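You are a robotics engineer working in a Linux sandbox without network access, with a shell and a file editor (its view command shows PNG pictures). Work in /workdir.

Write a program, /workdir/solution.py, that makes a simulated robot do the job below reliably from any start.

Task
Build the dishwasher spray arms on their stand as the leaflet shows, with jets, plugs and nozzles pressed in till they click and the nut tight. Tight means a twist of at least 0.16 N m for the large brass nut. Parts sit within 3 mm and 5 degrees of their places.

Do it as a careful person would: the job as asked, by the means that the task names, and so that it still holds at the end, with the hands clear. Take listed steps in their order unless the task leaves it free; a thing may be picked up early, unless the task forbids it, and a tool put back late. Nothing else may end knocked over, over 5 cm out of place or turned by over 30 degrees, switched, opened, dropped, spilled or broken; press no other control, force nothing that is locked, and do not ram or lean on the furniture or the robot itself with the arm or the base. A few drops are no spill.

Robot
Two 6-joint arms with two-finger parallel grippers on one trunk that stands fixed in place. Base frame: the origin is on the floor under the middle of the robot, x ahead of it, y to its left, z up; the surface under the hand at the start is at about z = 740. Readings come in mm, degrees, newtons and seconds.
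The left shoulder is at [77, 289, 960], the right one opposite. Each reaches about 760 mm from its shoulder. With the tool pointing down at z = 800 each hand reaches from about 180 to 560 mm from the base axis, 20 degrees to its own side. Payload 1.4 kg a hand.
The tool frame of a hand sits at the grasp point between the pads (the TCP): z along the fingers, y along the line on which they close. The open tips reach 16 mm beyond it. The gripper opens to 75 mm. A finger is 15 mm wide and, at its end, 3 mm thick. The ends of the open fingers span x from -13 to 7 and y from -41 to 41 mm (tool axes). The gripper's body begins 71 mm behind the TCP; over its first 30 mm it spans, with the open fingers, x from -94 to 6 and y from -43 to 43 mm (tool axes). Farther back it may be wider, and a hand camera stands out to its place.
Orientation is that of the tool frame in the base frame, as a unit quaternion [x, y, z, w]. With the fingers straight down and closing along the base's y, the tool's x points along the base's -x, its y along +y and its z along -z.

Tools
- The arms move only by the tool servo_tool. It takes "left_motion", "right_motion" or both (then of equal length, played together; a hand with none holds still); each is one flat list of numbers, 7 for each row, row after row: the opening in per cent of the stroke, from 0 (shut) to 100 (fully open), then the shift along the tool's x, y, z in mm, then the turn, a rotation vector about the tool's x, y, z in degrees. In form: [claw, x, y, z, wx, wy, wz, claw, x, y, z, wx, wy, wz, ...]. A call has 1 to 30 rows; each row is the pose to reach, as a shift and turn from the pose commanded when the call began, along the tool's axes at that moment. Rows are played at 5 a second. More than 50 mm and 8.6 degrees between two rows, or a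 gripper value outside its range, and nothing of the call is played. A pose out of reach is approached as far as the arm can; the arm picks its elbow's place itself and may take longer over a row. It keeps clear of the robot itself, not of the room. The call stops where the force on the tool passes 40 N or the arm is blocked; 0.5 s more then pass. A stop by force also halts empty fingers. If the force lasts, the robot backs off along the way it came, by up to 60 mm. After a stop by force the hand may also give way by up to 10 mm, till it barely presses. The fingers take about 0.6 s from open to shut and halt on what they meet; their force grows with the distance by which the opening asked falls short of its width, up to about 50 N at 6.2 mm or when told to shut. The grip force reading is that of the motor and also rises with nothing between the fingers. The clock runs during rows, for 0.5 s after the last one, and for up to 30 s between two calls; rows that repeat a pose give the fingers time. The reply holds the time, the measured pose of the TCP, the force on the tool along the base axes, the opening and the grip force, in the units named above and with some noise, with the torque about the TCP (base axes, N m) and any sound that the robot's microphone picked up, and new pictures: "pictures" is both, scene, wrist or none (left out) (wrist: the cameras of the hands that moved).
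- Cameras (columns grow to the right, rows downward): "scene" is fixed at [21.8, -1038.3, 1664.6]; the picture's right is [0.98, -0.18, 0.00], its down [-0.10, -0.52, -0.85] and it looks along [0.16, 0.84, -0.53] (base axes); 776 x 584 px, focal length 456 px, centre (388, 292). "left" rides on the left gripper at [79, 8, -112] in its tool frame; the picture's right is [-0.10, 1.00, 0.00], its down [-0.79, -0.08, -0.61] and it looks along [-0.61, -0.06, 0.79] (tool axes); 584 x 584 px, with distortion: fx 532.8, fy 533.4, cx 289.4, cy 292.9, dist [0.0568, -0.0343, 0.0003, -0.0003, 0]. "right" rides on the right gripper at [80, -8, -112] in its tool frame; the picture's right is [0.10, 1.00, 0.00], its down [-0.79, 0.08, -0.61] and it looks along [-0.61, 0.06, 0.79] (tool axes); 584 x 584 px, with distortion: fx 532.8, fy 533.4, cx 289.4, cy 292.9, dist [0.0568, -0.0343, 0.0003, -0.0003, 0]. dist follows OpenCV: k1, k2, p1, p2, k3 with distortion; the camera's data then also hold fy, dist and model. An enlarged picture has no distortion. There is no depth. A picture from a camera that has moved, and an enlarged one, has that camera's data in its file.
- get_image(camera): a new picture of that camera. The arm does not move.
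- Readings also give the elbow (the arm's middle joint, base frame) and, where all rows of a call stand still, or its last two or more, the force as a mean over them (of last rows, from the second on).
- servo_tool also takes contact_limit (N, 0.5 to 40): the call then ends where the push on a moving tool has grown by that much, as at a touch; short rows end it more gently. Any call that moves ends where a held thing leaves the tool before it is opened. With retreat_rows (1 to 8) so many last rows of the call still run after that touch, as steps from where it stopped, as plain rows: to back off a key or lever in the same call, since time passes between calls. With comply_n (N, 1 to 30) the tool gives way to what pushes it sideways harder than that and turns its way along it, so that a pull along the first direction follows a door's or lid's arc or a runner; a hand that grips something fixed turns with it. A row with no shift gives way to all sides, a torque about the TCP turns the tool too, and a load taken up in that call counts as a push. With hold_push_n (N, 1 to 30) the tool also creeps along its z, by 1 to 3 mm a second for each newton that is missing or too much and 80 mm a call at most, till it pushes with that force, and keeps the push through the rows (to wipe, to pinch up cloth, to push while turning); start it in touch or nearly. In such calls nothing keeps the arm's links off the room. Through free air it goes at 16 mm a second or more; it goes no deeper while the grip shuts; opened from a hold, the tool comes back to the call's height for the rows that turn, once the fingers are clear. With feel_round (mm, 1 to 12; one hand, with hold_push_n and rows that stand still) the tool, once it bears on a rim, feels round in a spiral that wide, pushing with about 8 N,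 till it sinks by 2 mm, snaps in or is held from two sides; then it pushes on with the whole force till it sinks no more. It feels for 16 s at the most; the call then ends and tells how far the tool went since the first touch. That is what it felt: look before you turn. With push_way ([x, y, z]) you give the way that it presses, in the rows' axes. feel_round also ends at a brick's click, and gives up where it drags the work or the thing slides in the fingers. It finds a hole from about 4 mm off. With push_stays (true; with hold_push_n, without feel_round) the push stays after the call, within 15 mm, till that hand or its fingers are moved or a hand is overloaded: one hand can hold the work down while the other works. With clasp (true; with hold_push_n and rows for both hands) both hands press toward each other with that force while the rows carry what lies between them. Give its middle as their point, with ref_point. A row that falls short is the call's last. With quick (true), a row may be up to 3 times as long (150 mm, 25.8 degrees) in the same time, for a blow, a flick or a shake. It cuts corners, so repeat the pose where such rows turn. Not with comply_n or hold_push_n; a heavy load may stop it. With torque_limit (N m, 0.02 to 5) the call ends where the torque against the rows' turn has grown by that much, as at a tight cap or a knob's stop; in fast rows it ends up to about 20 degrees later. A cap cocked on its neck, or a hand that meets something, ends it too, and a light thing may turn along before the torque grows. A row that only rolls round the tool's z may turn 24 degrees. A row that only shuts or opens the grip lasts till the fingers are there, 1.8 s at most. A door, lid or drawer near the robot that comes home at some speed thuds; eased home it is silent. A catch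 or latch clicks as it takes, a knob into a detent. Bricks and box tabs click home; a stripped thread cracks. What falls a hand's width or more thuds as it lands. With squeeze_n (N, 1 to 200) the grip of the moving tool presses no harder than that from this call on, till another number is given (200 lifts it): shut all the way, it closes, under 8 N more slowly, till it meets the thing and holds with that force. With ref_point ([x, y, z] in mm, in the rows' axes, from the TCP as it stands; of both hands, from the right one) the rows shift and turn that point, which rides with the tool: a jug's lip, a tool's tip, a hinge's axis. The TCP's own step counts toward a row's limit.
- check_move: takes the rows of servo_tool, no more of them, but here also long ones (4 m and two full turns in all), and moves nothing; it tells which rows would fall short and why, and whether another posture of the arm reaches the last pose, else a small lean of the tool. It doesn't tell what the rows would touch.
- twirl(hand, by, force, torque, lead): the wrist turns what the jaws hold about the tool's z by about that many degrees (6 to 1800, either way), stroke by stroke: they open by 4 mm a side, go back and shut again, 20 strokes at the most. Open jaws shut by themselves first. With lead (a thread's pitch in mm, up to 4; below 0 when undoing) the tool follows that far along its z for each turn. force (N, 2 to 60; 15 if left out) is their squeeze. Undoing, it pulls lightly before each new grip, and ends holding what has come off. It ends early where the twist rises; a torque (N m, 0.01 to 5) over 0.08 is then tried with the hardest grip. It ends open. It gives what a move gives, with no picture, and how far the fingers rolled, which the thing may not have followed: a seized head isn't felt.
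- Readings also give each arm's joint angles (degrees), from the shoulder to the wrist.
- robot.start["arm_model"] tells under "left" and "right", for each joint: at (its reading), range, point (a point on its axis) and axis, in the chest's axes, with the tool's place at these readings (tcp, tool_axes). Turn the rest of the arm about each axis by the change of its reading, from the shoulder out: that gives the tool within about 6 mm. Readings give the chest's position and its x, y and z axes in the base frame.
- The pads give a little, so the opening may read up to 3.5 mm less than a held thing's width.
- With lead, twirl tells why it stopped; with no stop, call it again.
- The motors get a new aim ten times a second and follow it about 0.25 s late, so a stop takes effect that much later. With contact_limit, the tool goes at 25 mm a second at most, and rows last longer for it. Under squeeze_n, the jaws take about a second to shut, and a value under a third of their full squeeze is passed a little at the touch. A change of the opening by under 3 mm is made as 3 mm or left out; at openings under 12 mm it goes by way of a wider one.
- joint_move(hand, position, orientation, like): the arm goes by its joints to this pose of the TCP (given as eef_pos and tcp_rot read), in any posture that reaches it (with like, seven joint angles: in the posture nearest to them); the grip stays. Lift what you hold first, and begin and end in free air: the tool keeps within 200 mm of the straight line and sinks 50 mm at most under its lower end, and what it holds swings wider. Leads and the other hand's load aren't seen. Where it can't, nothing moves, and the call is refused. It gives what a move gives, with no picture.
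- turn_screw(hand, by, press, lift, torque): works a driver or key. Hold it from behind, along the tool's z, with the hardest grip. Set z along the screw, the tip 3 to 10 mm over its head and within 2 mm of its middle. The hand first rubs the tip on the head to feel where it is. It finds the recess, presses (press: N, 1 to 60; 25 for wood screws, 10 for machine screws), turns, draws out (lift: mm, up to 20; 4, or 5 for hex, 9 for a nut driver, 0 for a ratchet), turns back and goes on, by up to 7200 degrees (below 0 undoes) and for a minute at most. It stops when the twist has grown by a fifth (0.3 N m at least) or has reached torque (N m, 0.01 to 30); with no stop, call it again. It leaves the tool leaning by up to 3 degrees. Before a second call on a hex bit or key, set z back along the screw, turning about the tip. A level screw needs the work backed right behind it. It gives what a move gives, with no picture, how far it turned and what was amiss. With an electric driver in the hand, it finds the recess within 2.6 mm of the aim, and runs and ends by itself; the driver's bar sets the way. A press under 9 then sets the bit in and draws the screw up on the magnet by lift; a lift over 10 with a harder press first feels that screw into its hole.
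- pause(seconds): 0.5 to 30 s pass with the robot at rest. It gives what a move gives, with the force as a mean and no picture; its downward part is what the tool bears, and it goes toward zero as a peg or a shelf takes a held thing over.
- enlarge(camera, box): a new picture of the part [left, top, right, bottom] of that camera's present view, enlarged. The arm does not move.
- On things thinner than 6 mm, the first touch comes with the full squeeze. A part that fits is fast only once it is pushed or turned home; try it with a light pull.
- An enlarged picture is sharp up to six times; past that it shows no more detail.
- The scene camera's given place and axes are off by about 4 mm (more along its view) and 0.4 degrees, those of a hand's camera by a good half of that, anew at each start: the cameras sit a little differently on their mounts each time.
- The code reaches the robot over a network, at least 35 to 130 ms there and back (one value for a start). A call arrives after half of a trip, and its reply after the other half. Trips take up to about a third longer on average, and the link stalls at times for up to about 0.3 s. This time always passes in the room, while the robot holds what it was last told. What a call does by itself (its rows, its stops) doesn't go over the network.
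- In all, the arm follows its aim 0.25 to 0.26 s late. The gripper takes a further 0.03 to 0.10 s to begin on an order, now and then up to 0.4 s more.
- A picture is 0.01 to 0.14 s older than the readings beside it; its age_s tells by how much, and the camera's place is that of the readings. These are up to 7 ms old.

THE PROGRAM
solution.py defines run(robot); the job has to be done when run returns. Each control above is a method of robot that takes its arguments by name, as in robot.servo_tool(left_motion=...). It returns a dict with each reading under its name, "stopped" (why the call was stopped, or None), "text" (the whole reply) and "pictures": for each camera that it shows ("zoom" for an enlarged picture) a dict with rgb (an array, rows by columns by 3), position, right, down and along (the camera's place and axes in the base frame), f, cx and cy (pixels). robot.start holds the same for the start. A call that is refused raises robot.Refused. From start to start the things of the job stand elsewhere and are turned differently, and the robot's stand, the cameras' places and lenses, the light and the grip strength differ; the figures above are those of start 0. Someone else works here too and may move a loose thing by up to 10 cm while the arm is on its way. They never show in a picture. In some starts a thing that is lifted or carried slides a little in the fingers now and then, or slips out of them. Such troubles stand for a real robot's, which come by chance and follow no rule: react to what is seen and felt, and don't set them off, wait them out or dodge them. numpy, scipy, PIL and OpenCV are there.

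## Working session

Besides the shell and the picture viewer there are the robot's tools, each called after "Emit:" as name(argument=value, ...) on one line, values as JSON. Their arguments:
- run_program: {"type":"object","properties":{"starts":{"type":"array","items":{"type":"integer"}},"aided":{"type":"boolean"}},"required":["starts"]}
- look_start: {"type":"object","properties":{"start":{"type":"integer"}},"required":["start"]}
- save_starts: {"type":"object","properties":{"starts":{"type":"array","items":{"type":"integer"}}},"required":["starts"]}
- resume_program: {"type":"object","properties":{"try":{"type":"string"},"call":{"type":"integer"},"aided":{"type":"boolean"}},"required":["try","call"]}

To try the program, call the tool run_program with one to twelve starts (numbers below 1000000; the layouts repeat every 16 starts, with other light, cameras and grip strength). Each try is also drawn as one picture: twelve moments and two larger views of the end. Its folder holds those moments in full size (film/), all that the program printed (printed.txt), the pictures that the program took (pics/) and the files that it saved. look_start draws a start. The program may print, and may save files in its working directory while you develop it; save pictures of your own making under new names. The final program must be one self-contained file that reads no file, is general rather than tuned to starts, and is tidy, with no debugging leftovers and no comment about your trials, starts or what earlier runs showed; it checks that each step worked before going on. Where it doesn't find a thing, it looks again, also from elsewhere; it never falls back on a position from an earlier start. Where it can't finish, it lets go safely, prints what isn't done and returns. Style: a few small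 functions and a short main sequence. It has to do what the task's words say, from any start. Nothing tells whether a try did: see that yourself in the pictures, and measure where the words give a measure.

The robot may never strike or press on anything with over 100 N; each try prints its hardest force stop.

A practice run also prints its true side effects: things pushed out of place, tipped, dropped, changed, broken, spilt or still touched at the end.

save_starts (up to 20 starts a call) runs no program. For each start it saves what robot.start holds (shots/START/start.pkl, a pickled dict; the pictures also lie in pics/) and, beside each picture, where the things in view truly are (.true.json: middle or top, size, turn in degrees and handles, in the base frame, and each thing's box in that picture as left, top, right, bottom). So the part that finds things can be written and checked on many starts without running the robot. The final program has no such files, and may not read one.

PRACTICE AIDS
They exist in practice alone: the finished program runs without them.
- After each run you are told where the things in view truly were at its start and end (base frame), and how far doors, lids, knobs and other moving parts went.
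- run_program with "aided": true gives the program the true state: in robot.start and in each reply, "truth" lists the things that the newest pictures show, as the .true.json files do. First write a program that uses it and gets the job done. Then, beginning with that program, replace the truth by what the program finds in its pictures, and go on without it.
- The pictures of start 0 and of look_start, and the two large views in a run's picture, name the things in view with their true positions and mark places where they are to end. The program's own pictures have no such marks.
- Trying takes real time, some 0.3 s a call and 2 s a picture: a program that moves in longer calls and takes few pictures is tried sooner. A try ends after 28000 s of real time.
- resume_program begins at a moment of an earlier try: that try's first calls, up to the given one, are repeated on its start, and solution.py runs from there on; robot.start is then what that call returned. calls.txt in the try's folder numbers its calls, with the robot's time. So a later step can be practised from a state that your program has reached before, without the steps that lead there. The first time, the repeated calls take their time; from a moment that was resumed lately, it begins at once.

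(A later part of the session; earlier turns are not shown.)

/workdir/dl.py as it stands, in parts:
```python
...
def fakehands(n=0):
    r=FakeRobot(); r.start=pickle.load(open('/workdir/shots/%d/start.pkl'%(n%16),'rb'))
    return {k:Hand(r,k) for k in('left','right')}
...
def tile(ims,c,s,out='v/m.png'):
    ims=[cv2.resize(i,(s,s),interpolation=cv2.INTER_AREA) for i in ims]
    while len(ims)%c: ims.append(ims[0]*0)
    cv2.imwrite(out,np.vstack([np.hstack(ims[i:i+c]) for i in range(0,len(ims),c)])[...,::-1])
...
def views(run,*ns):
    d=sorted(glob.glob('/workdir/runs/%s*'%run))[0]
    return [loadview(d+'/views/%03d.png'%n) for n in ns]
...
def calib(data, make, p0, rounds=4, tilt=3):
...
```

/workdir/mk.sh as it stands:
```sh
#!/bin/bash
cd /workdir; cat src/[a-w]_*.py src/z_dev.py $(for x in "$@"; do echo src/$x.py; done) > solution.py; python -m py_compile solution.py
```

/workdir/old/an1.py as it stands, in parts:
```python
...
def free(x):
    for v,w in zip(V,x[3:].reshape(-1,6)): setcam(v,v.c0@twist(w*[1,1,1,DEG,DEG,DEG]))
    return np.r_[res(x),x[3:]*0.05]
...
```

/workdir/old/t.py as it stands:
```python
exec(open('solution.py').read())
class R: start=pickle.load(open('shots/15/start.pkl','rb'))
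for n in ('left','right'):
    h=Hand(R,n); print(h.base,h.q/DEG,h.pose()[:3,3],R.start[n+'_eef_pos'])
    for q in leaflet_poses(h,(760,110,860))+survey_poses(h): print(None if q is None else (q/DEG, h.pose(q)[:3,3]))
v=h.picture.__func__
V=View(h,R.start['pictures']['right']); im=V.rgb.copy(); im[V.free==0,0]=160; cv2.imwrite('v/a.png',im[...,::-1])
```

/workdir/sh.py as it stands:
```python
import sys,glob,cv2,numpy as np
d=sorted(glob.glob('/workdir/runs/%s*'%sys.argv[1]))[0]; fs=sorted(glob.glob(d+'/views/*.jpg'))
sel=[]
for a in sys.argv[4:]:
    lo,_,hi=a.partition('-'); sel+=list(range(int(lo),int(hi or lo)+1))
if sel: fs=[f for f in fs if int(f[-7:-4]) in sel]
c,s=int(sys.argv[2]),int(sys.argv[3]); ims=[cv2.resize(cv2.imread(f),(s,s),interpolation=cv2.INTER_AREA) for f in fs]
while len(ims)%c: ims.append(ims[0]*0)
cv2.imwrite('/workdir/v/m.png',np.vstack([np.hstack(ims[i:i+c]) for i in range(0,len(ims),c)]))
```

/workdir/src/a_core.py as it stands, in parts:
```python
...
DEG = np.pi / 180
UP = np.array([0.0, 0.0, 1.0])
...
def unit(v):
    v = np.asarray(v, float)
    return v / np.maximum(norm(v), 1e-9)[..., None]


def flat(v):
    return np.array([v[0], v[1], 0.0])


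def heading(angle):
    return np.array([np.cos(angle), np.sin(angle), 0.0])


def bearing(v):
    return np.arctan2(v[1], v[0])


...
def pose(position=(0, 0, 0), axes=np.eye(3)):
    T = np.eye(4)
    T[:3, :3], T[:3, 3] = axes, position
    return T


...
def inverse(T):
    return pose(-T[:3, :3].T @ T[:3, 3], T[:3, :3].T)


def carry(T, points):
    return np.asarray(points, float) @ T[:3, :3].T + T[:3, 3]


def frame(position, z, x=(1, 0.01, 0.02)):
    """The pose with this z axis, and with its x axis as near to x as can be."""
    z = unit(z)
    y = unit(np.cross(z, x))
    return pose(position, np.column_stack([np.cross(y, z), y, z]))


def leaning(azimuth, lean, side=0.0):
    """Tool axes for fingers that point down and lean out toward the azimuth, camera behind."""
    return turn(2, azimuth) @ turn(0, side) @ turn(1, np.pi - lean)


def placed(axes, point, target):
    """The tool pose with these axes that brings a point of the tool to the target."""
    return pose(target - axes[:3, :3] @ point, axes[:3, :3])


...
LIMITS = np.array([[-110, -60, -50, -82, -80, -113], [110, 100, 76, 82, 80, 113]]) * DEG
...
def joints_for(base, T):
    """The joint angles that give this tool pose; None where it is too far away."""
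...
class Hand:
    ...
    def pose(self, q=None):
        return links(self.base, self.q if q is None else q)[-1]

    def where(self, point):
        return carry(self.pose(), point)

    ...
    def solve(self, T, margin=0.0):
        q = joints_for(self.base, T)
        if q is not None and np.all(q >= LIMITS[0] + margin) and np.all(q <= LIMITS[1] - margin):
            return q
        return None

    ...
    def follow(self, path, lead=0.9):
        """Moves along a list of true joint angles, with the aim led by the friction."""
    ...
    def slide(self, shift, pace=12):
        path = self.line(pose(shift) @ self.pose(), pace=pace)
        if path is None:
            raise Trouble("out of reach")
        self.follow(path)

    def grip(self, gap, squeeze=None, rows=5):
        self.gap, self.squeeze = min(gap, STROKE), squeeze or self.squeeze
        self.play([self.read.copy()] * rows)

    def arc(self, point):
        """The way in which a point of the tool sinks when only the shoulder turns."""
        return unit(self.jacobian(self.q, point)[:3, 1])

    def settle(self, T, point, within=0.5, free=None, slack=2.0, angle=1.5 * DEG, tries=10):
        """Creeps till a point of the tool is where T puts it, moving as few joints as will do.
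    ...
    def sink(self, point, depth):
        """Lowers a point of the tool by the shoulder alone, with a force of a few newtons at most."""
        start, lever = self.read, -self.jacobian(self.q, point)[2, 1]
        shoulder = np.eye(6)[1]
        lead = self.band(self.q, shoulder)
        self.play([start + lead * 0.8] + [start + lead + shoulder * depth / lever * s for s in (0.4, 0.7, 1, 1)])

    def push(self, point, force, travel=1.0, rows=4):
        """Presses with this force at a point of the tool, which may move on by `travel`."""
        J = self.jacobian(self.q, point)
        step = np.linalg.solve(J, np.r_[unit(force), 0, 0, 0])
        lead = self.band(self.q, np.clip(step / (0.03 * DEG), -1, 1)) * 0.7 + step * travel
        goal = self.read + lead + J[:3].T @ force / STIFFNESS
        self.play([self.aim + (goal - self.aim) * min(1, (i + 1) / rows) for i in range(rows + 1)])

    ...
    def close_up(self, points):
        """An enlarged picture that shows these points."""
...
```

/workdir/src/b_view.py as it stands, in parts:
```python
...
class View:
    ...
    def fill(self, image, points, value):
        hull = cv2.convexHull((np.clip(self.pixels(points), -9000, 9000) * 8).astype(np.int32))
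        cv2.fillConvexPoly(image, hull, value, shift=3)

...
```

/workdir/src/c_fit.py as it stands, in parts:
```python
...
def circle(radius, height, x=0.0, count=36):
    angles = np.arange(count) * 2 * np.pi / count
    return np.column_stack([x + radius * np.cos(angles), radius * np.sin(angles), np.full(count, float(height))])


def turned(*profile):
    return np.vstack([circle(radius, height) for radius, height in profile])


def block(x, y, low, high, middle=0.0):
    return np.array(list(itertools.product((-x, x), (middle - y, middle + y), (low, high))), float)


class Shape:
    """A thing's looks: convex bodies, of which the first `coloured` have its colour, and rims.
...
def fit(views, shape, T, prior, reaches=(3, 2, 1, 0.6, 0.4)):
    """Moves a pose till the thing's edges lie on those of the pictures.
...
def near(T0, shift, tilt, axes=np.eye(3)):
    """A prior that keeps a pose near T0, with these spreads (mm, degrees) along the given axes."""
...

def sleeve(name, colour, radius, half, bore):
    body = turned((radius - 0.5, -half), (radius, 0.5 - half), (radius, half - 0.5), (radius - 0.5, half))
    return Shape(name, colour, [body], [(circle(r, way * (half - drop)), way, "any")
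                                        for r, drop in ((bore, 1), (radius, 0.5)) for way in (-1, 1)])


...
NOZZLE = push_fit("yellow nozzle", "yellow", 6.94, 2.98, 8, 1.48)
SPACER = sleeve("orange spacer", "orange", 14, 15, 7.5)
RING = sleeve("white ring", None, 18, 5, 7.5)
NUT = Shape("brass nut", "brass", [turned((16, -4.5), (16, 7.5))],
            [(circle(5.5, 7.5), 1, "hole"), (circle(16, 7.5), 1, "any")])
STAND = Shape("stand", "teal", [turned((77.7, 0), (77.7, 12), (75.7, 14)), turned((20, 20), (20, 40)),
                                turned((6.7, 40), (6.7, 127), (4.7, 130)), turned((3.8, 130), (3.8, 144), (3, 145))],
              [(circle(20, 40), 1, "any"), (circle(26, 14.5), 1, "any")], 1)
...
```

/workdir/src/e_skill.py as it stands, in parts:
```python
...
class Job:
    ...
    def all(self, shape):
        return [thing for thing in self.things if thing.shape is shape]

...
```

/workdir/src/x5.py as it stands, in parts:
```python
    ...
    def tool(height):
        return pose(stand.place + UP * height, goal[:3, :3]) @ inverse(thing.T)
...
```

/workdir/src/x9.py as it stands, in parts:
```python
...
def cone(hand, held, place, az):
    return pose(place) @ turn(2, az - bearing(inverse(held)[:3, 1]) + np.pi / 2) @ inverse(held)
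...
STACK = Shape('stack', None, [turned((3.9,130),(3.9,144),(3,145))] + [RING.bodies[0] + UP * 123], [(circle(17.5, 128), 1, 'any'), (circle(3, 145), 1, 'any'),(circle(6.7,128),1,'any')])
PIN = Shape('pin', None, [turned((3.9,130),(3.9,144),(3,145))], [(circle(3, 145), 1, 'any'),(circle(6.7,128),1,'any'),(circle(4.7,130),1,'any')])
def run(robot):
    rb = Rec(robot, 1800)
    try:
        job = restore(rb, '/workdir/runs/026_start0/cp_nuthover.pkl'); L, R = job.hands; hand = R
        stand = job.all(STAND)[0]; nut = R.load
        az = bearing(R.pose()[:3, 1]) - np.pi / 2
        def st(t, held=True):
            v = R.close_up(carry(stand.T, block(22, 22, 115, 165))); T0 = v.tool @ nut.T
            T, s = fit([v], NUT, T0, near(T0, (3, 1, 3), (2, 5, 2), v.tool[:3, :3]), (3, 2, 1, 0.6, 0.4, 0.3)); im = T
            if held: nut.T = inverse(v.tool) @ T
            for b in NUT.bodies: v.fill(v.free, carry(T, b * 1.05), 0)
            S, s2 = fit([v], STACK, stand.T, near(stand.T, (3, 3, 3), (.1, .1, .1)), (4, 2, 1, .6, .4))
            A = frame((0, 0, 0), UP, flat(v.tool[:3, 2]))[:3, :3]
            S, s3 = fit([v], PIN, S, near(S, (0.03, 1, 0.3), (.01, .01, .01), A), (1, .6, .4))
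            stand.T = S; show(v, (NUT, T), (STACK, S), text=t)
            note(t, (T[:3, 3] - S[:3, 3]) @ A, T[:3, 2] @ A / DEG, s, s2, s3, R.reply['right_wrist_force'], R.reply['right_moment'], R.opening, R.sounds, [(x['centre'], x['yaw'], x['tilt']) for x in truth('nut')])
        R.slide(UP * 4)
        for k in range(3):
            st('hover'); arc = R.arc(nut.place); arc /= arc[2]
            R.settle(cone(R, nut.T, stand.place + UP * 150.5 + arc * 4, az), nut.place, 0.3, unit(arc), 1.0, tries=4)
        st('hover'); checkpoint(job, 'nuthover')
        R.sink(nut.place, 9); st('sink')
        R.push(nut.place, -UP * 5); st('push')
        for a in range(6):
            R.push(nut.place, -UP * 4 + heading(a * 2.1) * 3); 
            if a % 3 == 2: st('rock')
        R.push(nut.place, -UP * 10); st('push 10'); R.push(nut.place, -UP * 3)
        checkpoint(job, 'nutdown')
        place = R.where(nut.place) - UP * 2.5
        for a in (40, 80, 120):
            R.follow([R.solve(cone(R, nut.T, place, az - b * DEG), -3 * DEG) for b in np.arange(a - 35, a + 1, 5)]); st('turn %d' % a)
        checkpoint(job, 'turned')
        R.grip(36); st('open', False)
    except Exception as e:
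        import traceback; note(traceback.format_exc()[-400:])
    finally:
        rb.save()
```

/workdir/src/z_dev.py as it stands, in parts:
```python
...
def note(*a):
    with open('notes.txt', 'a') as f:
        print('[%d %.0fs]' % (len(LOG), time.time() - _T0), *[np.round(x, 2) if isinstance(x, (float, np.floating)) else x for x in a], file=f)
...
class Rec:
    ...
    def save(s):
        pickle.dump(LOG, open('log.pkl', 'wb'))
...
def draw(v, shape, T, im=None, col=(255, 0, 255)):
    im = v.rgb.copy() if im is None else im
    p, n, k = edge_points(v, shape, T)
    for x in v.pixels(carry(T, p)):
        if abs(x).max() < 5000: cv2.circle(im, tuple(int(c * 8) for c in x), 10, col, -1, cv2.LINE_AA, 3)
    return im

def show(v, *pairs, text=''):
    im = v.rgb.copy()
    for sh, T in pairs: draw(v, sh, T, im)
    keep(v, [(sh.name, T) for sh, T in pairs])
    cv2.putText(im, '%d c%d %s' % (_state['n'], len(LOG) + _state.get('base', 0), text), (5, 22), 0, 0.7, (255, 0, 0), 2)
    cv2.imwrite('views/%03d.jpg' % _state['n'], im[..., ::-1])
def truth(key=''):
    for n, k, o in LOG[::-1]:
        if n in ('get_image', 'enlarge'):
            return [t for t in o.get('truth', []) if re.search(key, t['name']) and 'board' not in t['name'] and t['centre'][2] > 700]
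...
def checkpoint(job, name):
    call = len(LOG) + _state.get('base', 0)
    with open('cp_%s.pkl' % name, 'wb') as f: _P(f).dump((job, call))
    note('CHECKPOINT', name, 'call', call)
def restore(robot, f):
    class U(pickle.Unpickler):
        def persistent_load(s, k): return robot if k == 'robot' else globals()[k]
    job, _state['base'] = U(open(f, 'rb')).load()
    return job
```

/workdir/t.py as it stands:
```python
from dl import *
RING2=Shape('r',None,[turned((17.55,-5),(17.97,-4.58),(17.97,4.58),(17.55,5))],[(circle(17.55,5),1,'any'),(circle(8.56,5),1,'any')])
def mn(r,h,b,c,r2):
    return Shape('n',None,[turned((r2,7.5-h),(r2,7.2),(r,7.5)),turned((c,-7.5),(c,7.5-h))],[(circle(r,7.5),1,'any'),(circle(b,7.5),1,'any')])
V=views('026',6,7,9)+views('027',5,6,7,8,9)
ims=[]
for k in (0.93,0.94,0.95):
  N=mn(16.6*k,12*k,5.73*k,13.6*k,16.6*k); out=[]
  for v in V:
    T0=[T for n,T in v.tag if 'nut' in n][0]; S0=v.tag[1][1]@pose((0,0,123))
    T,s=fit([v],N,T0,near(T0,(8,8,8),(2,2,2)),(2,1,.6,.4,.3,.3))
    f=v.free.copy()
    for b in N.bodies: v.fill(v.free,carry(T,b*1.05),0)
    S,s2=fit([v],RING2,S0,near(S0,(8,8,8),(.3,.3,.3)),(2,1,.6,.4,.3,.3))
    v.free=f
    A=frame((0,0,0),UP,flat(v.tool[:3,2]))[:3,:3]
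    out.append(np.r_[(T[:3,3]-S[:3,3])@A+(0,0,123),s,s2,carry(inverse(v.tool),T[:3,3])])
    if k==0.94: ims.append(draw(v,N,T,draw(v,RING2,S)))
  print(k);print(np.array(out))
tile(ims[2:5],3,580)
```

View /workdir/v/m.png

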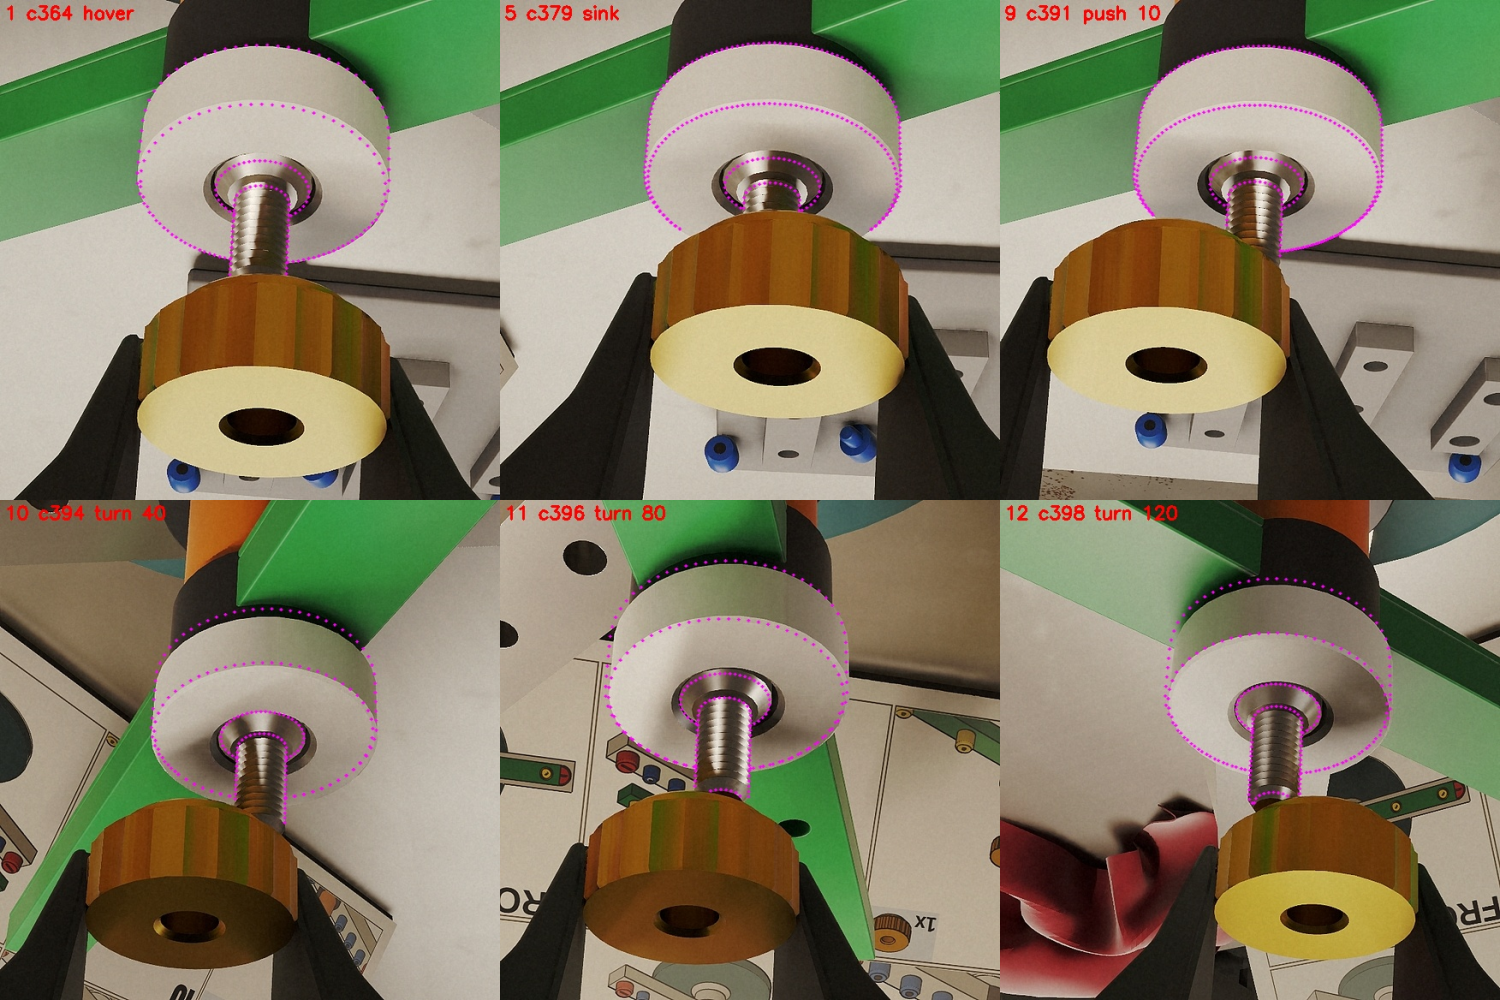

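```bash
cd /workdir; sed -i "s/^V=views.*/V=[v for v in views('026',6,7,9)+views('027',5,6,7,8,9) if len(v.tag)==2]; print([[n for n,T in v.tag] for v in V])/" t.py; python t.py
```

```text
[['brass nut', 'stack'], ['brass nut', 'stack'], ['brass nut', 'stack'], ['brass nut', 'stack'], ['brass nut', 'stack']]
0.93
[[ -3.61   1.02 150.58   0.61   0.79   3.     0.72  11.49]
 [ -3.38   0.93 150.51   0.62   0.79   2.89   0.71  11.63]
 [ -3.97  -7.29 152.33   0.72   0.77   5.4    0.41   8.05]
 [  1.98 -11.48 150.33   0.62   0.77   2.67   0.8   12.  ]
 [  1.88 -11.4  150.26   0.61   0.76   2.64   0.79  12.  ]]
0.94
[[ -4.14   0.93 150.83   0.63   0.79   3.35   0.61  11.01]
 [ -3.35   0.93 150.47   0.64   0.79   2.89   0.71  11.67]
 [ -3.32  -7.21 151.99   0.8    0.78   4.99   0.49   8.66]
 [  2.4  -11.45 150.11   0.64   0.77   2.4    0.82  12.4 ]
 [  2.33 -11.37 150.02   0.64   0.76   2.36   0.81  12.43]]
0.95
[[ -3.62   0.97 150.55   0.68   0.79   3.02   0.66  11.51]
 [ -3.09   0.91 150.32   0.67   0.78   2.73   0.7   11.92]
 [ -2.07  -7.09 151.35   0.8    0.77   4.2    0.59   9.83]
 [  2.69 -11.47 149.96   0.68   0.77   2.23   0.79  12.68]
 [  2.63 -11.37 149.86   0.67   0.77   2.18   0.79  12.72]]
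```

View /workdir/v/m.png

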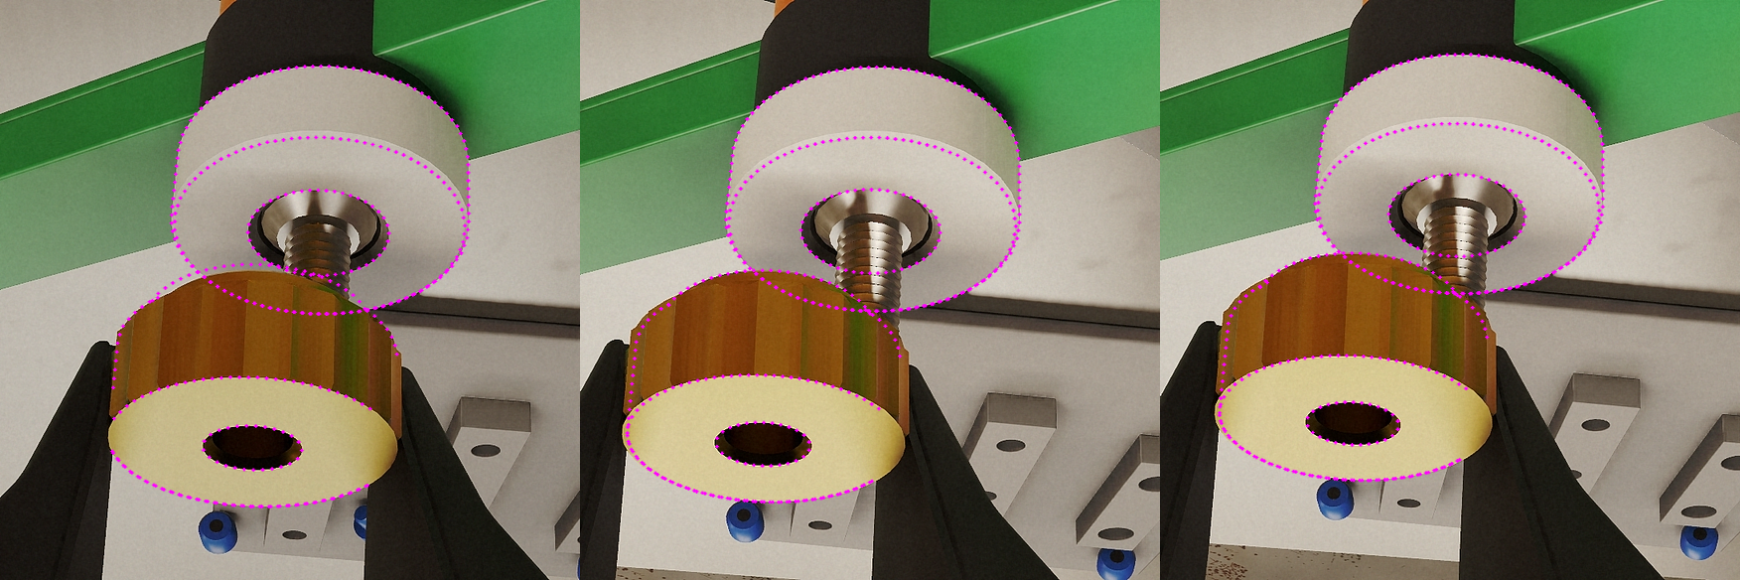

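```bash
cd /workdir; cat > t.py <<'E'
from dl import *
RING2=Shape('r',None,[turned((17.55,-5),(17.97,-4.58),(17.97,4.58),(17.55,5))],[(circle(17.55,5),1,'any'),(circle(17.97,4.58),1,'any'),(circle(8.56,5),1,'any')][::2])
def mn(r,h,b,c,r2,H):
    return Shape('n',None,[turned((r2,7.5-h),(r2,7.5)),turned((c,7.5-H),(c,7.5-h))],[(circle(r,7.5),1,'any'),(circle(b,7.5),1,'any')])
V=views('027',1,2,3,4,5,6,7,8,9,10,11,12)
for v in V: v.f0=v.free.copy(); v.free[:]=1
data=[(v,v.tag[0][1]) for v in V]
p,Ts=calib(data,lambda p:mn(15.5,p[0],p[1],p[2],p[3],15),(11.3,5.35,12,15.7),6,1)
N=mn(15.5,*p,15); ims=[]; out=[]
for v,T in zip(V,Ts):
    S0=v.tag[1][1]@pose((0,0,123)); im=draw(v,N,T); v.free=v.f0
    for b in N.bodies: v.fill(v.free,carry(T,b*1.05),0)
    S,s2=fit([v],RING2,S0,near(S0,(8,8,8),(.3,.3,.3)),(2,1,.6,.4,.3,.3))
    A=frame((0,0,0),UP,flat(v.tool[:3,2]))[:3,:3]
    out.append(np.r_[(T[:3,3]-S[:3,3])@A+(0,0,123),s2,carry(inverse(v.tool),T[:3,3])]); ims.append(draw(v,RING2,S,im))
print(np.array(out))
tile([ims[i] for i in (4,7,10)],3,520)
E
python t.py
```

```text
[10.93  5.32 11.45 15.6 ] +- [0.02 0.01 0.02 0.01] [0.88 0.89 0.89 0.88 0.88 0.88 0.88 0.88 0.88 0.86 0.81 0.88]
[[ -4.89   0.72 160.22   0.72   5.88   0.37   7.35]
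 [ -5.15   0.08 153.9    0.78   5.8    0.37   7.47]
 [ -4.36   0.57 156.01   0.78   5.84   0.37   7.44]
 [ -7.97   0.4  155.32   0.77   5.82   0.37   7.47]
 [ -8.04   0.78 152.8    0.8    5.84   0.38   7.44]
 [ -7.95   0.71 152.81   0.79   5.84   0.37   7.45]
 [ -4.58  -7.33 152.62   0.77   5.8    0.38   7.51]
 [ -2.94 -12.09 152.72   0.78   5.81   0.38   7.51]
 [ -3.07 -11.98 152.67   0.77   5.81   0.38   7.48]
 [  2.47 -10.19 152.54   0.74   5.94   0.39   7.34]
 [  9.07  -3.64 152.57   0.73   5.89   0.38   7.44]
 [  7.08   7.12 152.72   0.77   5.92   0.39   7.42]]
```

```bash
cd /workdir; python - <<'E'
import re
s=open('src/c_fit.py').read()
s=s.replace('''NUT = Shape("brass nut", "brass", [turned((16, -4.5), (16, 7.5))],
            [(circle(5.5, 7.5), 1, "hole"), (circle(16, 7.5), 1, "any")])''','''NUT = Shape("brass nut", "brass", [turned((15.6, -3.45), (15.6, 7.5)), turned((11.45, -7.5), (11.45, -3.45))],
            [(circle(5.32, 7.5), 1, "hole"), (circle(15.5, 7.5), 1, "any")], width=32)''')
s=s.replace('''    body = turned((radius - 0.5, -half), (radius, 0.5 - half), (radius, half - 0.5), (radius - 0.5, half))
    return Shape(name, colour, [body], [(circle(r, way * (half - drop)), way, "any")
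                                        for r, drop in ((bore, 1), (radius, 0.5)) for way in (-1, 1)])''','''    body = turned((radius - 0.4, -half), (radius, 0.4 - half), (radius, half - 0.4), (radius - 0.4, half))
    return Shape(name, colour, [body], [(circle(r, way * half), way, "any") for r in (8.55, radius - 0.3) for way in (-1, 1)])''').replace('def sleeve(name, colour, radius, half, bore)','def sleeve(name, colour, radius, half)').replace('14, 15, 7.5)','13.97, 15)').replace('None, 18, 5, 7.5)','None, 17.97, 5)')
open('src/c_fit.py','w').write(s)
s=open('src/x9.py').read()
s=s[:s.index('def run')]
s+='''def run(robot):
    rb = Rec(robot, 1800)
    try:
        job = restore(rb, '/workdir/runs/026_start0/cp_nuthover.pkl'); L, R = job.hands; hand = R
        stand = job.all(STAND)[0]; nut = R.load
        az = bearing(R.pose()[:3, 1]) - np.pi / 2
        def st(t, held=True):
            v = R.close_up(carry(stand.T, block(22, 22, 115, 165))); T0 = v.tool @ nut.T if held else nut.W
            f = v.free.copy(); v.free[:] = 1
            T, s = fit([v], NUT, T0, near(T0, (4, 2, 4), (3, 5, 3), v.tool[:3, :3]), (3, 2, 1, 0.6, 0.4, 0.3)); v.free = f; nut.W = T
            if held: nut.T = inverse(v.tool) @ T
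            for b in NUT.bodies: v.fill(v.free, carry(T, b * 1.05), 0)
            S0 = stand.T @ pose((0, 0, 123))
            S, s2 = fit([v], RING, S0, near(S0, (4, 4, 4), (.2, .2, .2)), (4, 2, 1, .6, .4, .3)); S = pose(S[:3, 3] - UP * 123)
            A = frame((0, 0, 0), UP, flat(v.tool[:3, 2]))[:3, :3]
            S2, s3 = fit([v], PIN, S, near(S, (0.5, 0.5, 0.01), (.01, .01, .01), A), (1, .6, .4))
            stand.T = S2; show(v, (NUT, T), (STACK, S2), text=t)
            note(t, (T[:3, 3] - S2[:3, 3]) @ A, (S2 - S)[:3, 3] @ A, T[:3, 2] @ A / DEG, s, s2, s3, R.reply['right_wrist_force'], R.reply['right_moment'], R.opening, R.sounds, 'z', T[2, 3], [(x['centre'], x['yaw'], x['tilt']) for x in truth('nut')])
        R.slide(UP * 4)
        for k in range(3):
            st('hover'); arc = R.arc(nut.place); arc /= arc[2]
            R.settle(cone(R, nut.T, stand.place + UP * 151.5 + arc * 4, az), nut.place, 0.4, unit(arc), 1.0, tries=4)
        st('hover'); checkpoint(job, 'nuthover')
        R.sink(nut.place, 9); st('sink')
        R.push(nut.place, -UP * 5); st('push')
        checkpoint(job, 'nutdown')
        place = R.where(nut.place) - UP * 2.5
        for a in (40, 80, 120):
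            R.follow([R.solve(cone(R, nut.T, place, az - b * DEG), -3 * DEG) for b in np.arange(a - 35, a + 1, 5)]); st('turn %d' % a)
        checkpoint(job, 'turned')
        R.grip(38); st('open', False)
    except Exception as e:
        import traceback; note(traceback.format_exc()[-400:])
    finally:
        rb.save()
'''
open('src/x9.py','w').write(s)
E
./mk.sh x4 x5 x6 x7 x8 x9
```

```text
(no output)
```

Emit:
resume_program(try="026_start0", call=362, aided=true)

```text
start 0: the program ran to its end; ended at 532 s after 25 calls; force stops 0; side effects: none; picture: runs/028_start0/film.png
truly, at the start (base frame, mm): spray arm stand middle [532.0, -80.0, 812.0], turned 69.0 degrees; white bearing ring middle [462.0, -483.0, 745.0], turned -6.0 degrees; steel wash arm middle [388.0, -60.0, 765.0], turned -90.0 degrees; orange spacer middle [407.0, -417.0, 763.0], turned 139.0 degrees; green rinse arm middle [325.0, -60.0, 762.0], turned -90.0 degrees; white bearing ring middle [596.0, -492.0, 745.0], turned -46.0 degrees; blue wash jet middle [502.0, 267.0, 756.0], turned -151.0 degrees; red end plug middle [433.0, 153.0, 758.0], turned -26.0 degrees; red end plug middle [332.0, 195.0, 750.0], turned 69.0 degrees; yellow rinse nozzle middle [335.0, -339.0, 747.0], turned 101.0 degrees; yellow rinse nozzle middle [359.0, -438.0, 747.0], turned 58.0 degrees; yellow rinse nozzle middle [562.0, -270.0, 755.0], turned -163.0 degrees; yellow rinse nozzle middle [463.0, -312.0, 755.0], turned 164.0 degrees; large brass nut middle [471.0, -257.0, 755.0], turned 147.0 degrees; arm rest board middle [358.0, -60.0, 747.0], turned -90.0 degrees; wash jet board middle [471.0, 233.0, 750.0], turned -93.0 degrees
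truly, at the end (base frame, mm): spray arm stand middle [532.0, -80.0, 812.0], turned 69.0 degrees; steel wash arm middle [533.0, -80.0, 801.0], turned 147.0 degrees; orange spacer middle [533.0, -80.0, 827.0], turned 143.0 degrees; green rinse arm middle [533.0, -79.0, 850.0], turned -153.0 degrees; white bearing ring middle [532.0, -79.0, 863.0], turned 19.0 degrees; blue wash jet middle [471.0, -39.0, 809.0], turned -122.0 degrees; blue wash jet middle [468.0, 311.0, 756.0], turned -156.0 degrees; blue wash jet middle [401.0, 307.0, 756.0], turned -170.0 degrees; blue wash jet middle [368.0, 296.0, 748.0], turned -42.0 degrees; blue wash jet middle [566.0, 290.0, 756.0], turned -176.0 degrees; red end plug middle [419.0, -5.0, 809.0], turned 153.0 degrees; yellow rinse nozzle middle [335.0, -339.0, 747.0], turned 101.0 degrees; yellow rinse nozzle middle [562.0, -269.0, 755.0], turned -163.0 degrees; yellow rinse nozzle middle [463.0, -312.0, 755.0], turned 164.0 degrees; large brass nut middle [532.0, -80.0, 884.0], turned 58.0 degrees; arm rest board middle [358.0, -60.0, 747.0], turned -90.0 degrees
```

```bash
cd /workdir; cat runs/028_start0/notes.txt | cut -c1-220; python sh.py 028 3 450 4 5 6 7 9 10
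```

```text
[2 3s] hover [ -4.7    0.88 160.28] [-0.24 -0.15 -0.  ] [ 0.11 -0.33 57.29] 0.86 0.69 0.42 [-6.3, -1.3, -3.6] [0.09, -0.05, -0.03] 31.1 thud z 898.3 []
[7 8s] hover [ -0.37   0.12 153.62] [-0.22 -0.1  -0.  ] [-0.79 -0.97 57.28] 0.85 0.75 0.44 [-3.4, -1.5, -1.3] [-0.02, 0.01, -0.06] 31.1 thud z 892.53 []
[11 13s] hover [ -0.04  -1.23 154.63] [-0.14 -0.09 -0.  ] [-0.87 -0.56 57.29] 0.86 0.75 0.45 [0.5, -0.3, -0.7] [0.04, 0.03, -0.08] 31.1 thud z 892.82 []
[13 15s] hover [  0.03  -0.95 154.56] [-0.18 -0.1  -0.  ] [-0.82 -0.77 57.28] 0.87 0.73 0.45 [-4.4, -1.6, -2.0] [0.0, -0.12, 0.04] 31.1 thud z 892.28 []
[13 15s] CHECKPOINT nuthover call 375
[15 19s] sink [ -0.4  -0.2 144.2] [-0.17 -0.1  -0.  ] [ 0.21 -0.91 57.29] 0.88 0.75 0.38 [-7.2, -2.5, 0.1] [-0.02, -0.04, 0.01] 31.1 thud z 882.41 []
[17 23s] push [ -0.32  -0.36 144.2 ] [-0.21 -0.01 -0.  ] [ 0.35 -1.01 57.29] 0.88 0.72 0.36 [-5.8, -2.2, 4.4] [-0.05, 0.16, -0.02] 31.1 thud z 880.31 []
[17 23s] CHECKPOINT nutdown call 379
[19 28s] turn 40 [ -0.45  -0.59 144.25] [-0.23  0.09 -0.  ] [ 0.69 -0.65 57.29] 0.8 0.72 0.28 [5.9, 1.7, 2.5] [-0.03, -0.1, 0.12] 31.1 thud z 882.76 []
[21 34s] turn 80 [  0.1   -0.36 144.11] [-0.55 -0.16 -0.  ] [ 0.71 -0.26 57.29] 0.78 0.72 0.26 [-7.3, -4.7, 0.2] [0.11, -0.03, 0.12] 30.8 thud z 881.22 []
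[23 39s] turn 120 [  0.57  -0.39 143.79] [-0.52 -0.04 -0.  ] [ 0.42 -0.15 57.29] 0.85 0.78 0.24 [-6.4, -5.1, -0.8] [-0.11, 0.21, 0.11] 30.8 thud z 881.59 []
[23 39s] CHECKPOINT turned call 385
[25 42s] open [  0.54  -0.22 143.78] [-0.49 -0.22 -0.  ] [ 0.34 -0.13 57.29] 0.86 0.78 0.29 [1.5, 0.7, -0.3] [-0.01, -0.03, 0.0] 38.0 thud z 883.15 []
```

```bash
cd /workdir; cat > t.py <<'E'
from dl import *
H=fakehands()
ST=[(532,-80),(594,60),(590,-3),(590,118),(526,-27),(490,1),(456,159),(484,-54),(657,105),(527,-66),(531,53),(474,-70),(528,-74),(515,49),(486,95),(518,-52)]
P=np.array([3,0,14.])
def longest(ok):
    best=cur=0
    for o in ok:
        cur=cur+1 if o else 0; best=max(best,cur)
    return best
for s in ST:
    row=[]
    for h in H.values():
        p=np.array([*s,880.]); az0=bearing(p-h.base)
        row.append([5*longest([h.solve(placed(leaning(az0+a*DEG,l*DEG),P,p),4*DEG) is not None for a in range(-180,181,5)]) for l in (-40,-20,0,10,20,30,40,50,60,70)])
    print(s,*row)
E
python t.py
```

```text
(532, -80) [0, 0, 0, 0, 0, 0, 55, 95, 115, 125] [20, 10, 0, 0, 75, 135, 145, 145, 155, 145]
(594, 60) [0, 0, 0, 0, 0, 0, 85, 115, 125, 135] [0, 0, 0, 0, 0, 0, 0, 65, 95, 105]
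(590, -3) [0, 0, 0, 0, 0, 0, 55, 95, 115, 125] [0, 0, 0, 0, 0, 0, 55, 95, 115, 125]
(590, 118) [5, 0, 0, 0, 0, 65, 115, 125, 135, 135] [0, 0, 0, 0, 0, 0, 0, 0, 65, 85]
(526, -27) [0, 0, 0, 0, 0, 45, 105, 125, 135, 135] [15, 0, 0, 0, 0, 105, 125, 135, 145, 145]
(490, 1) [15, 10, 0, 0, 55, 125, 145, 145, 145, 145] [15, 10, 0, 0, 55, 125, 145, 145, 145, 145]
(456, 159) [40, 45, 235, 225, 215, 195, 185, 175, 165, 155] [0, 0, 0, 0, 0, 0, 55, 95, 115, 125]
(484, -54) [10, 0, 0, 0, 0, 85, 115, 135, 135, 145] [25, 20, 5, 0, 155, 165, 165, 165, 155, 155]
(657, 105) [0, 0, 0, 0, 0, 0, 0, 75, 105, 115] [0, 0, 0, 0, 0, 0, 0, 0, 0, 45]
(527, -66) [0, 0, 0, 0, 0, 0, 75, 105, 115, 125] [20, 10, 0, 0, 65, 125, 145, 145, 145, 145]
(531, 53) [15, 5, 0, 0, 0, 115, 135, 145, 145, 145] [0, 0, 0, 0, 0, 0, 85, 105, 125, 135]
(474, -70) [10, 0, 0, 0, 0, 75, 115, 125, 135, 135] [25, 30, 25, 185, 175, 175, 165, 165, 155, 155]
(528, -74) [0, 0, 0, 0, 0, 0, 65, 105, 115, 125] [20, 10, 0, 0, 75, 135, 145, 145, 155, 145]
(515, 49) [20, 10, 0, 0, 75, 135, 145, 145, 155, 145] [0, 0, 0, 0, 0, 35, 95, 115, 125, 135]
(486, 95) [25, 30, 25, 185, 175, 175, 165, 165, 155, 155] [0, 0, 0, 0, 0, 0, 95, 115, 125, 135]
(518, -52) [0, 0, 0, 0, 0, 0, 95, 115, 125, 135] [20, 10, 0, 0, 75, 125, 145, 145, 145, 145]
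```

```bash
cd /workdir; cat > t.py <<'E'
from dl import *
H=fakehands()
ST=[(532,-80),(594,60),(590,-3),(590,118),(526,-27),(490,1),(456,159),(484,-54),(657,105),(527,-66),(531,53),(474,-70),(528,-74),(515,49),(486,95),(518,-52)]
P=np.array([-2,0,16.])
def margin(h,T):
    q=joints_for(h.base,T)
    return -99 if q is None else np.minimum(q-LIMITS[0],LIMITS[1]-q).min()/DEG
for i in (0,1,2,3,6,8,9,10,14):
    s=ST[i]
    for r,z,hn in((42,814,'left'),(42,814,'right'),(60,860,'right'),(60,860,'left')):
        h=H[hn]; row=[]
        for l in (-75,-65,-55,-45,-30,0,20,30,40):
            best=-99
            b0=bearing(h.base-np.array([*s,0]))
            for b in (-40,-20,0,20,40):
                p=np.array([*s,z])+r*heading(b0+b*DEG)
                for a in range(-180,180,5):
                    best=max(best,min(margin(h,placed(leaning(a*DEG,l*DEG),P,p+UP*k)) for k in(0,20)))
            row.append(int(best))
        print(i,s,r,hn[0],row)
E
python t.py
```

```text
0 (532, -80) 42 l [5, 11, 11, 10, 5, -99, -12, 24, 43]
0 (532, -80) 42 r [6, 15, 25, 26, 23, 14, 40, 57, 60]
0 (532, -80) 60 r [6, 15, 25, 24, 21, 9, 36, 53, 60]
0 (532, -80) 60 l [5, 13, 14, 13, 8, -54, -6, 25, 45]
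1 (594, 60) 42 l [5, 15, 16, 15, 10, -15, 8, 33, 51]
1 (594, 60) 42 r [-3, 0, 1, 0, -5, -99, -99, -1, 27]
1 (594, 60) 60 r [2, 4, 4, 3, -2, -99, -99, 2, 30]
1 (594, 60) 60 l [5, 15, 20, 18, 12, -12, 10, 34, 52]
2 (590, -3) 42 l [5, 9, 10, 9, 4, -99, -99, 21, 42]
2 (590, -3) 42 r [5, 10, 11, 9, 5, -99, -15, 23, 43]
2 (590, -3) 60 r [5, 14, 13, 12, 7, -99, -8, 25, 44]
2 (590, -3) 60 l [5, 14, 12, 11, 6, -99, -13, 23, 43]
3 (590, 118) 42 l [5, 15, 21, 21, 17, 2, 23, 43, 59]
3 (590, 118) 42 r [-15, -10, -6, -8, -17, -99, -99, -99, 10]
3 (590, 118) 60 r [-8, -2, -3, -5, -14, -99, -99, -99, 14]
3 (590, 118) 60 l [5, 15, 23, 21, 17, 1, 24, 44, 60]
6 (456, 159) 42 l [10, 18, 27, 35, 32, 29, 53, 52, 45]
6 (456, 159) 42 r [5, 10, 11, 9, 5, -99, -12, 24, 43]
6 (456, 159) 60 r [5, 14, 14, 12, 8, -55, -7, 25, 45]
6 (456, 159) 60 l [9, 18, 26, 32, 28, 21, 45, 49, 45]
8 (657, 105) 42 l [0, 5, 5, 5, 0, -99, -99, 11, 34]
8 (657, 105) 42 r [-36, -24, -22, -25, -44, -99, -99, -99, -99]
8 (657, 105) 60 r [-26, -19, -16, -18, -38, -99, -99, -99, -99]
8 (657, 105) 60 l [5, 9, 8, 7, 1, -99, -99, 14, 37]
9 (527, -66) 42 l [5, 14, 14, 13, 8, -26, 2, 30, 48]
9 (527, -66) 42 r [6, 15, 25, 26, 23, 14, 40, 56, 61]
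9 (527, -66) 60 r [6, 15, 25, 25, 20, 9, 35, 53, 60]
9 (527, -66) 60 l [5, 15, 17, 16, 11, -20, 5, 31, 49]
10 (531, 53) 42 l [6, 15, 25, 25, 22, 12, 36, 53, 62]
10 (531, 53) 42 r [5, 15, 15, 14, 10, -20, 6, 32, 50]
10 (531, 53) 60 r [5, 15, 18, 16, 12, -15, 8, 33, 51]
10 (531, 53) 60 l [6, 15, 25, 23, 20, 7, 34, 52, 61]
14 (486, 95) 42 l [7, 17, 26, 31, 28, 22, 49, 59, 52]
14 (486, 95) 42 r [5, 15, 17, 15, 13, -10, 11, 35, 52]
14 (486, 95) 60 r [5, 15, 20, 18, 13, -9, 13, 36, 53]
14 (486, 95) 60 l [7, 16, 25, 28, 25, 16, 41, 56, 52]
```

```bash
cd /workdir; python - <<'E'
s=open('src/x9.py').read()
s=s[:s.index('def run')]
s+='''NP = np.array([3, 0, 14.])
def strokes(job, hand, squeezes):
    stand = job.all(STAND)[0]; lean = 35 * DEG
    def st(t):
        v = hand.close_up(carry(stand.T, block(22, 22, 115, 160))); T0 = job.W
        f = v.free.copy(); v.free[:] = 1
        T, s = fit([v], NUT, T0, near(T0, (4, 4, 4), (1, 1, 1)), (3, 2, 1, 0.6, 0.4, 0.3)); v.free = f; job.W = T
        for b in NUT.bodies: v.fill(v.free, carry(T, b * 1.05), 0)
        S0 = pose(T[:3, 3] * (1, 1, 0) + UP * (stand.place[2] + 123))
        S, s2 = fit([v], RING, S0, near(S0, (1, 1, 4), (.2, .2, .2)), (4, 2, 1, .6, .4, .3)); stand.T = pose(S[:3, 3] - UP * 123)
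        show(v, (NUT, T), (RING, S), text=t)
        note(t, 'gap', T[:3, 3] - S[:3, 3] - UP * 12.5, T[:3, 3], s, s2, [(x['centre'], x['yaw']) for x in truth('nut|stand|rinse arm')])
    def path(angles): return [hand.solve(placed(leaning(a, lean), NP, job.W[:3, 3] + UP * 1), -3 * DEG) for a in angles]
    az0 = bearing(stand.place - hand.base)
    ok = [a for a in az0 + np.arange(-100, 101, 5) * DEG if hand.solve(placed(leaning(a, lean), NP, job.W[:3, 3] + UP * 1), 6 * DEG) is not None]
    note(len(ok) * 5)
    for k, squeeze in enumerate(squeezes):
        hand.grip(46, rows=3)
        here = bearing(hand.pose()[:3, 1]) - np.pi / 2; here = (here + np.pi) % (2 * np.pi) - np.pi
        hand.follow(path([a for a in ok if a > here]))
        st('stroke %d' % k)
        if k == 0: hand.settle(hand.pose(path(ok[-1:])[0]), NP, 1.0, tries=2)
        hand.grip(0, squeeze); o = hand.opening; off = hand.where(NP) - job.W[:3, 3]
        hand.follow(path(ok[::-1]))
        F, M = np.array(hand.reply[hand.name + '_wrist_force']), np.array(hand.reply[hand.name + '_moment'])
        note('   sq', squeeze, o, hand.opening, hand.reply[hand.name + '_gripper_force'], off, 'torque', M[2] + np.cross(hand.where((0, 0, 0)) - hand.where(NP), F)[2] / 1000, F, (hand.aim - hand.read) / DEG, hand.sounds)
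def run(robot):
    rb = Rec(robot, 1800)
    try:
        job = restore(rb, '/workdir/runs/028_start0/cp_turned.pkl'); L, R = job.hands; hand = R
        nut = R.load; job.W = R.pose() @ nut.T; R.sounds = ''
        strokes(job, R, [10] * 14); checkpoint(job, 'nearly')
        strokes(job, R, [10] * 7); checkpoint(job, 'tight'); R.grip(46)
    except Exception as e:
        import traceback; note(traceback.format_exc()[-400:])
    finally:
        rb.save()
'''
open('src/x9.py','w').write(s)
E
./mk.sh x4 x5 x6 x7 x8 x9
```

```text
(no output)
```

Emit:
resume_program(try="028_start0", call=385, aided=true)

```text
start 0: the program ran to its end; ended at 839 s after 100 calls; force stops 0; side effects: none; picture: runs/029_start0/film.png
truly, at the start (base frame, mm): spray arm stand middle [532.0, -80.0, 812.0], turned 69.0 degrees; white bearing ring middle [462.0, -483.0, 745.0], turned -6.0 degrees; steel wash arm middle [388.0, -60.0, 765.0], turned -90.0 degrees; orange spacer middle [407.0, -417.0, 763.0], turned 139.0 degrees; green rinse arm middle [325.0, -60.0, 762.0], turned -90.0 degrees; white bearing ring middle [596.0, -492.0, 745.0], turned -46.0 degrees; blue wash jet middle [502.0, 267.0, 756.0], turned -151.0 degrees; red end plug middle [433.0, 153.0, 758.0], turned -26.0 degrees; red end plug middle [332.0, 195.0, 750.0], turned 69.0 degrees; yellow rinse nozzle middle [335.0, -339.0, 747.0], turned 101.0 degrees; yellow rinse nozzle middle [359.0, -438.0, 747.0], turned 58.0 degrees; yellow rinse nozzle middle [562.0, -270.0, 755.0], turned -163.0 degrees; yellow rinse nozzle middle [463.0, -312.0, 755.0], turned 164.0 degrees; large brass nut middle [471.0, -257.0, 755.0], turned 147.0 degrees; arm rest board middle [358.0,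 -60.0, 747.0], turned -90.0 degrees; wash jet board middle [471.0, 233.0, 750.0], turned -93.0 degrees
truly, at the end (base frame, mm): spray arm stand middle [532.0, -80.0, 812.0], turned 69.0 degrees; steel wash arm middle [533.0, -80.0, 801.0], turned 147.0 degrees; orange spacer middle [533.0, -80.0, 827.0], turned 143.0 degrees; green rinse arm middle [533.0, -80.0, 850.0], turned -152.0 degrees; white bearing ring middle [532.0, -80.0, 863.0], turned 43.0 degrees; blue wash jet middle [471.0, -39.0, 809.0], turned -122.0 degrees; blue wash jet middle [468.0, 311.0, 756.0], turned -156.0 degrees; blue wash jet middle [502.0, 267.0, 756.0], turned -151.0 degrees; blue wash jet middle [401.0, 307.0, 756.0], turned -170.0 degrees; blue wash jet middle [368.0, 296.0, 748.0], turned -42.0 degrees; blue wash jet middle [566.0, 290.0, 756.0], turned -176.0 degrees; red end plug middle [419.0, -5.0, 809.0], turned 153.0 degrees; red end plug middle [332.0, 195.0, 750.0], turned 69.0 degrees; yellow rinse nozzle middle [335.0, -339.0, 747.0], turned 101.0 degrees; yellow rinse nozzle middle [562.0, -269.0, 755.0], turned -163.0 degrees; yellow rinse nozzle middle [463.0, -312.0, 755.0], turned 164.0 degrees
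```

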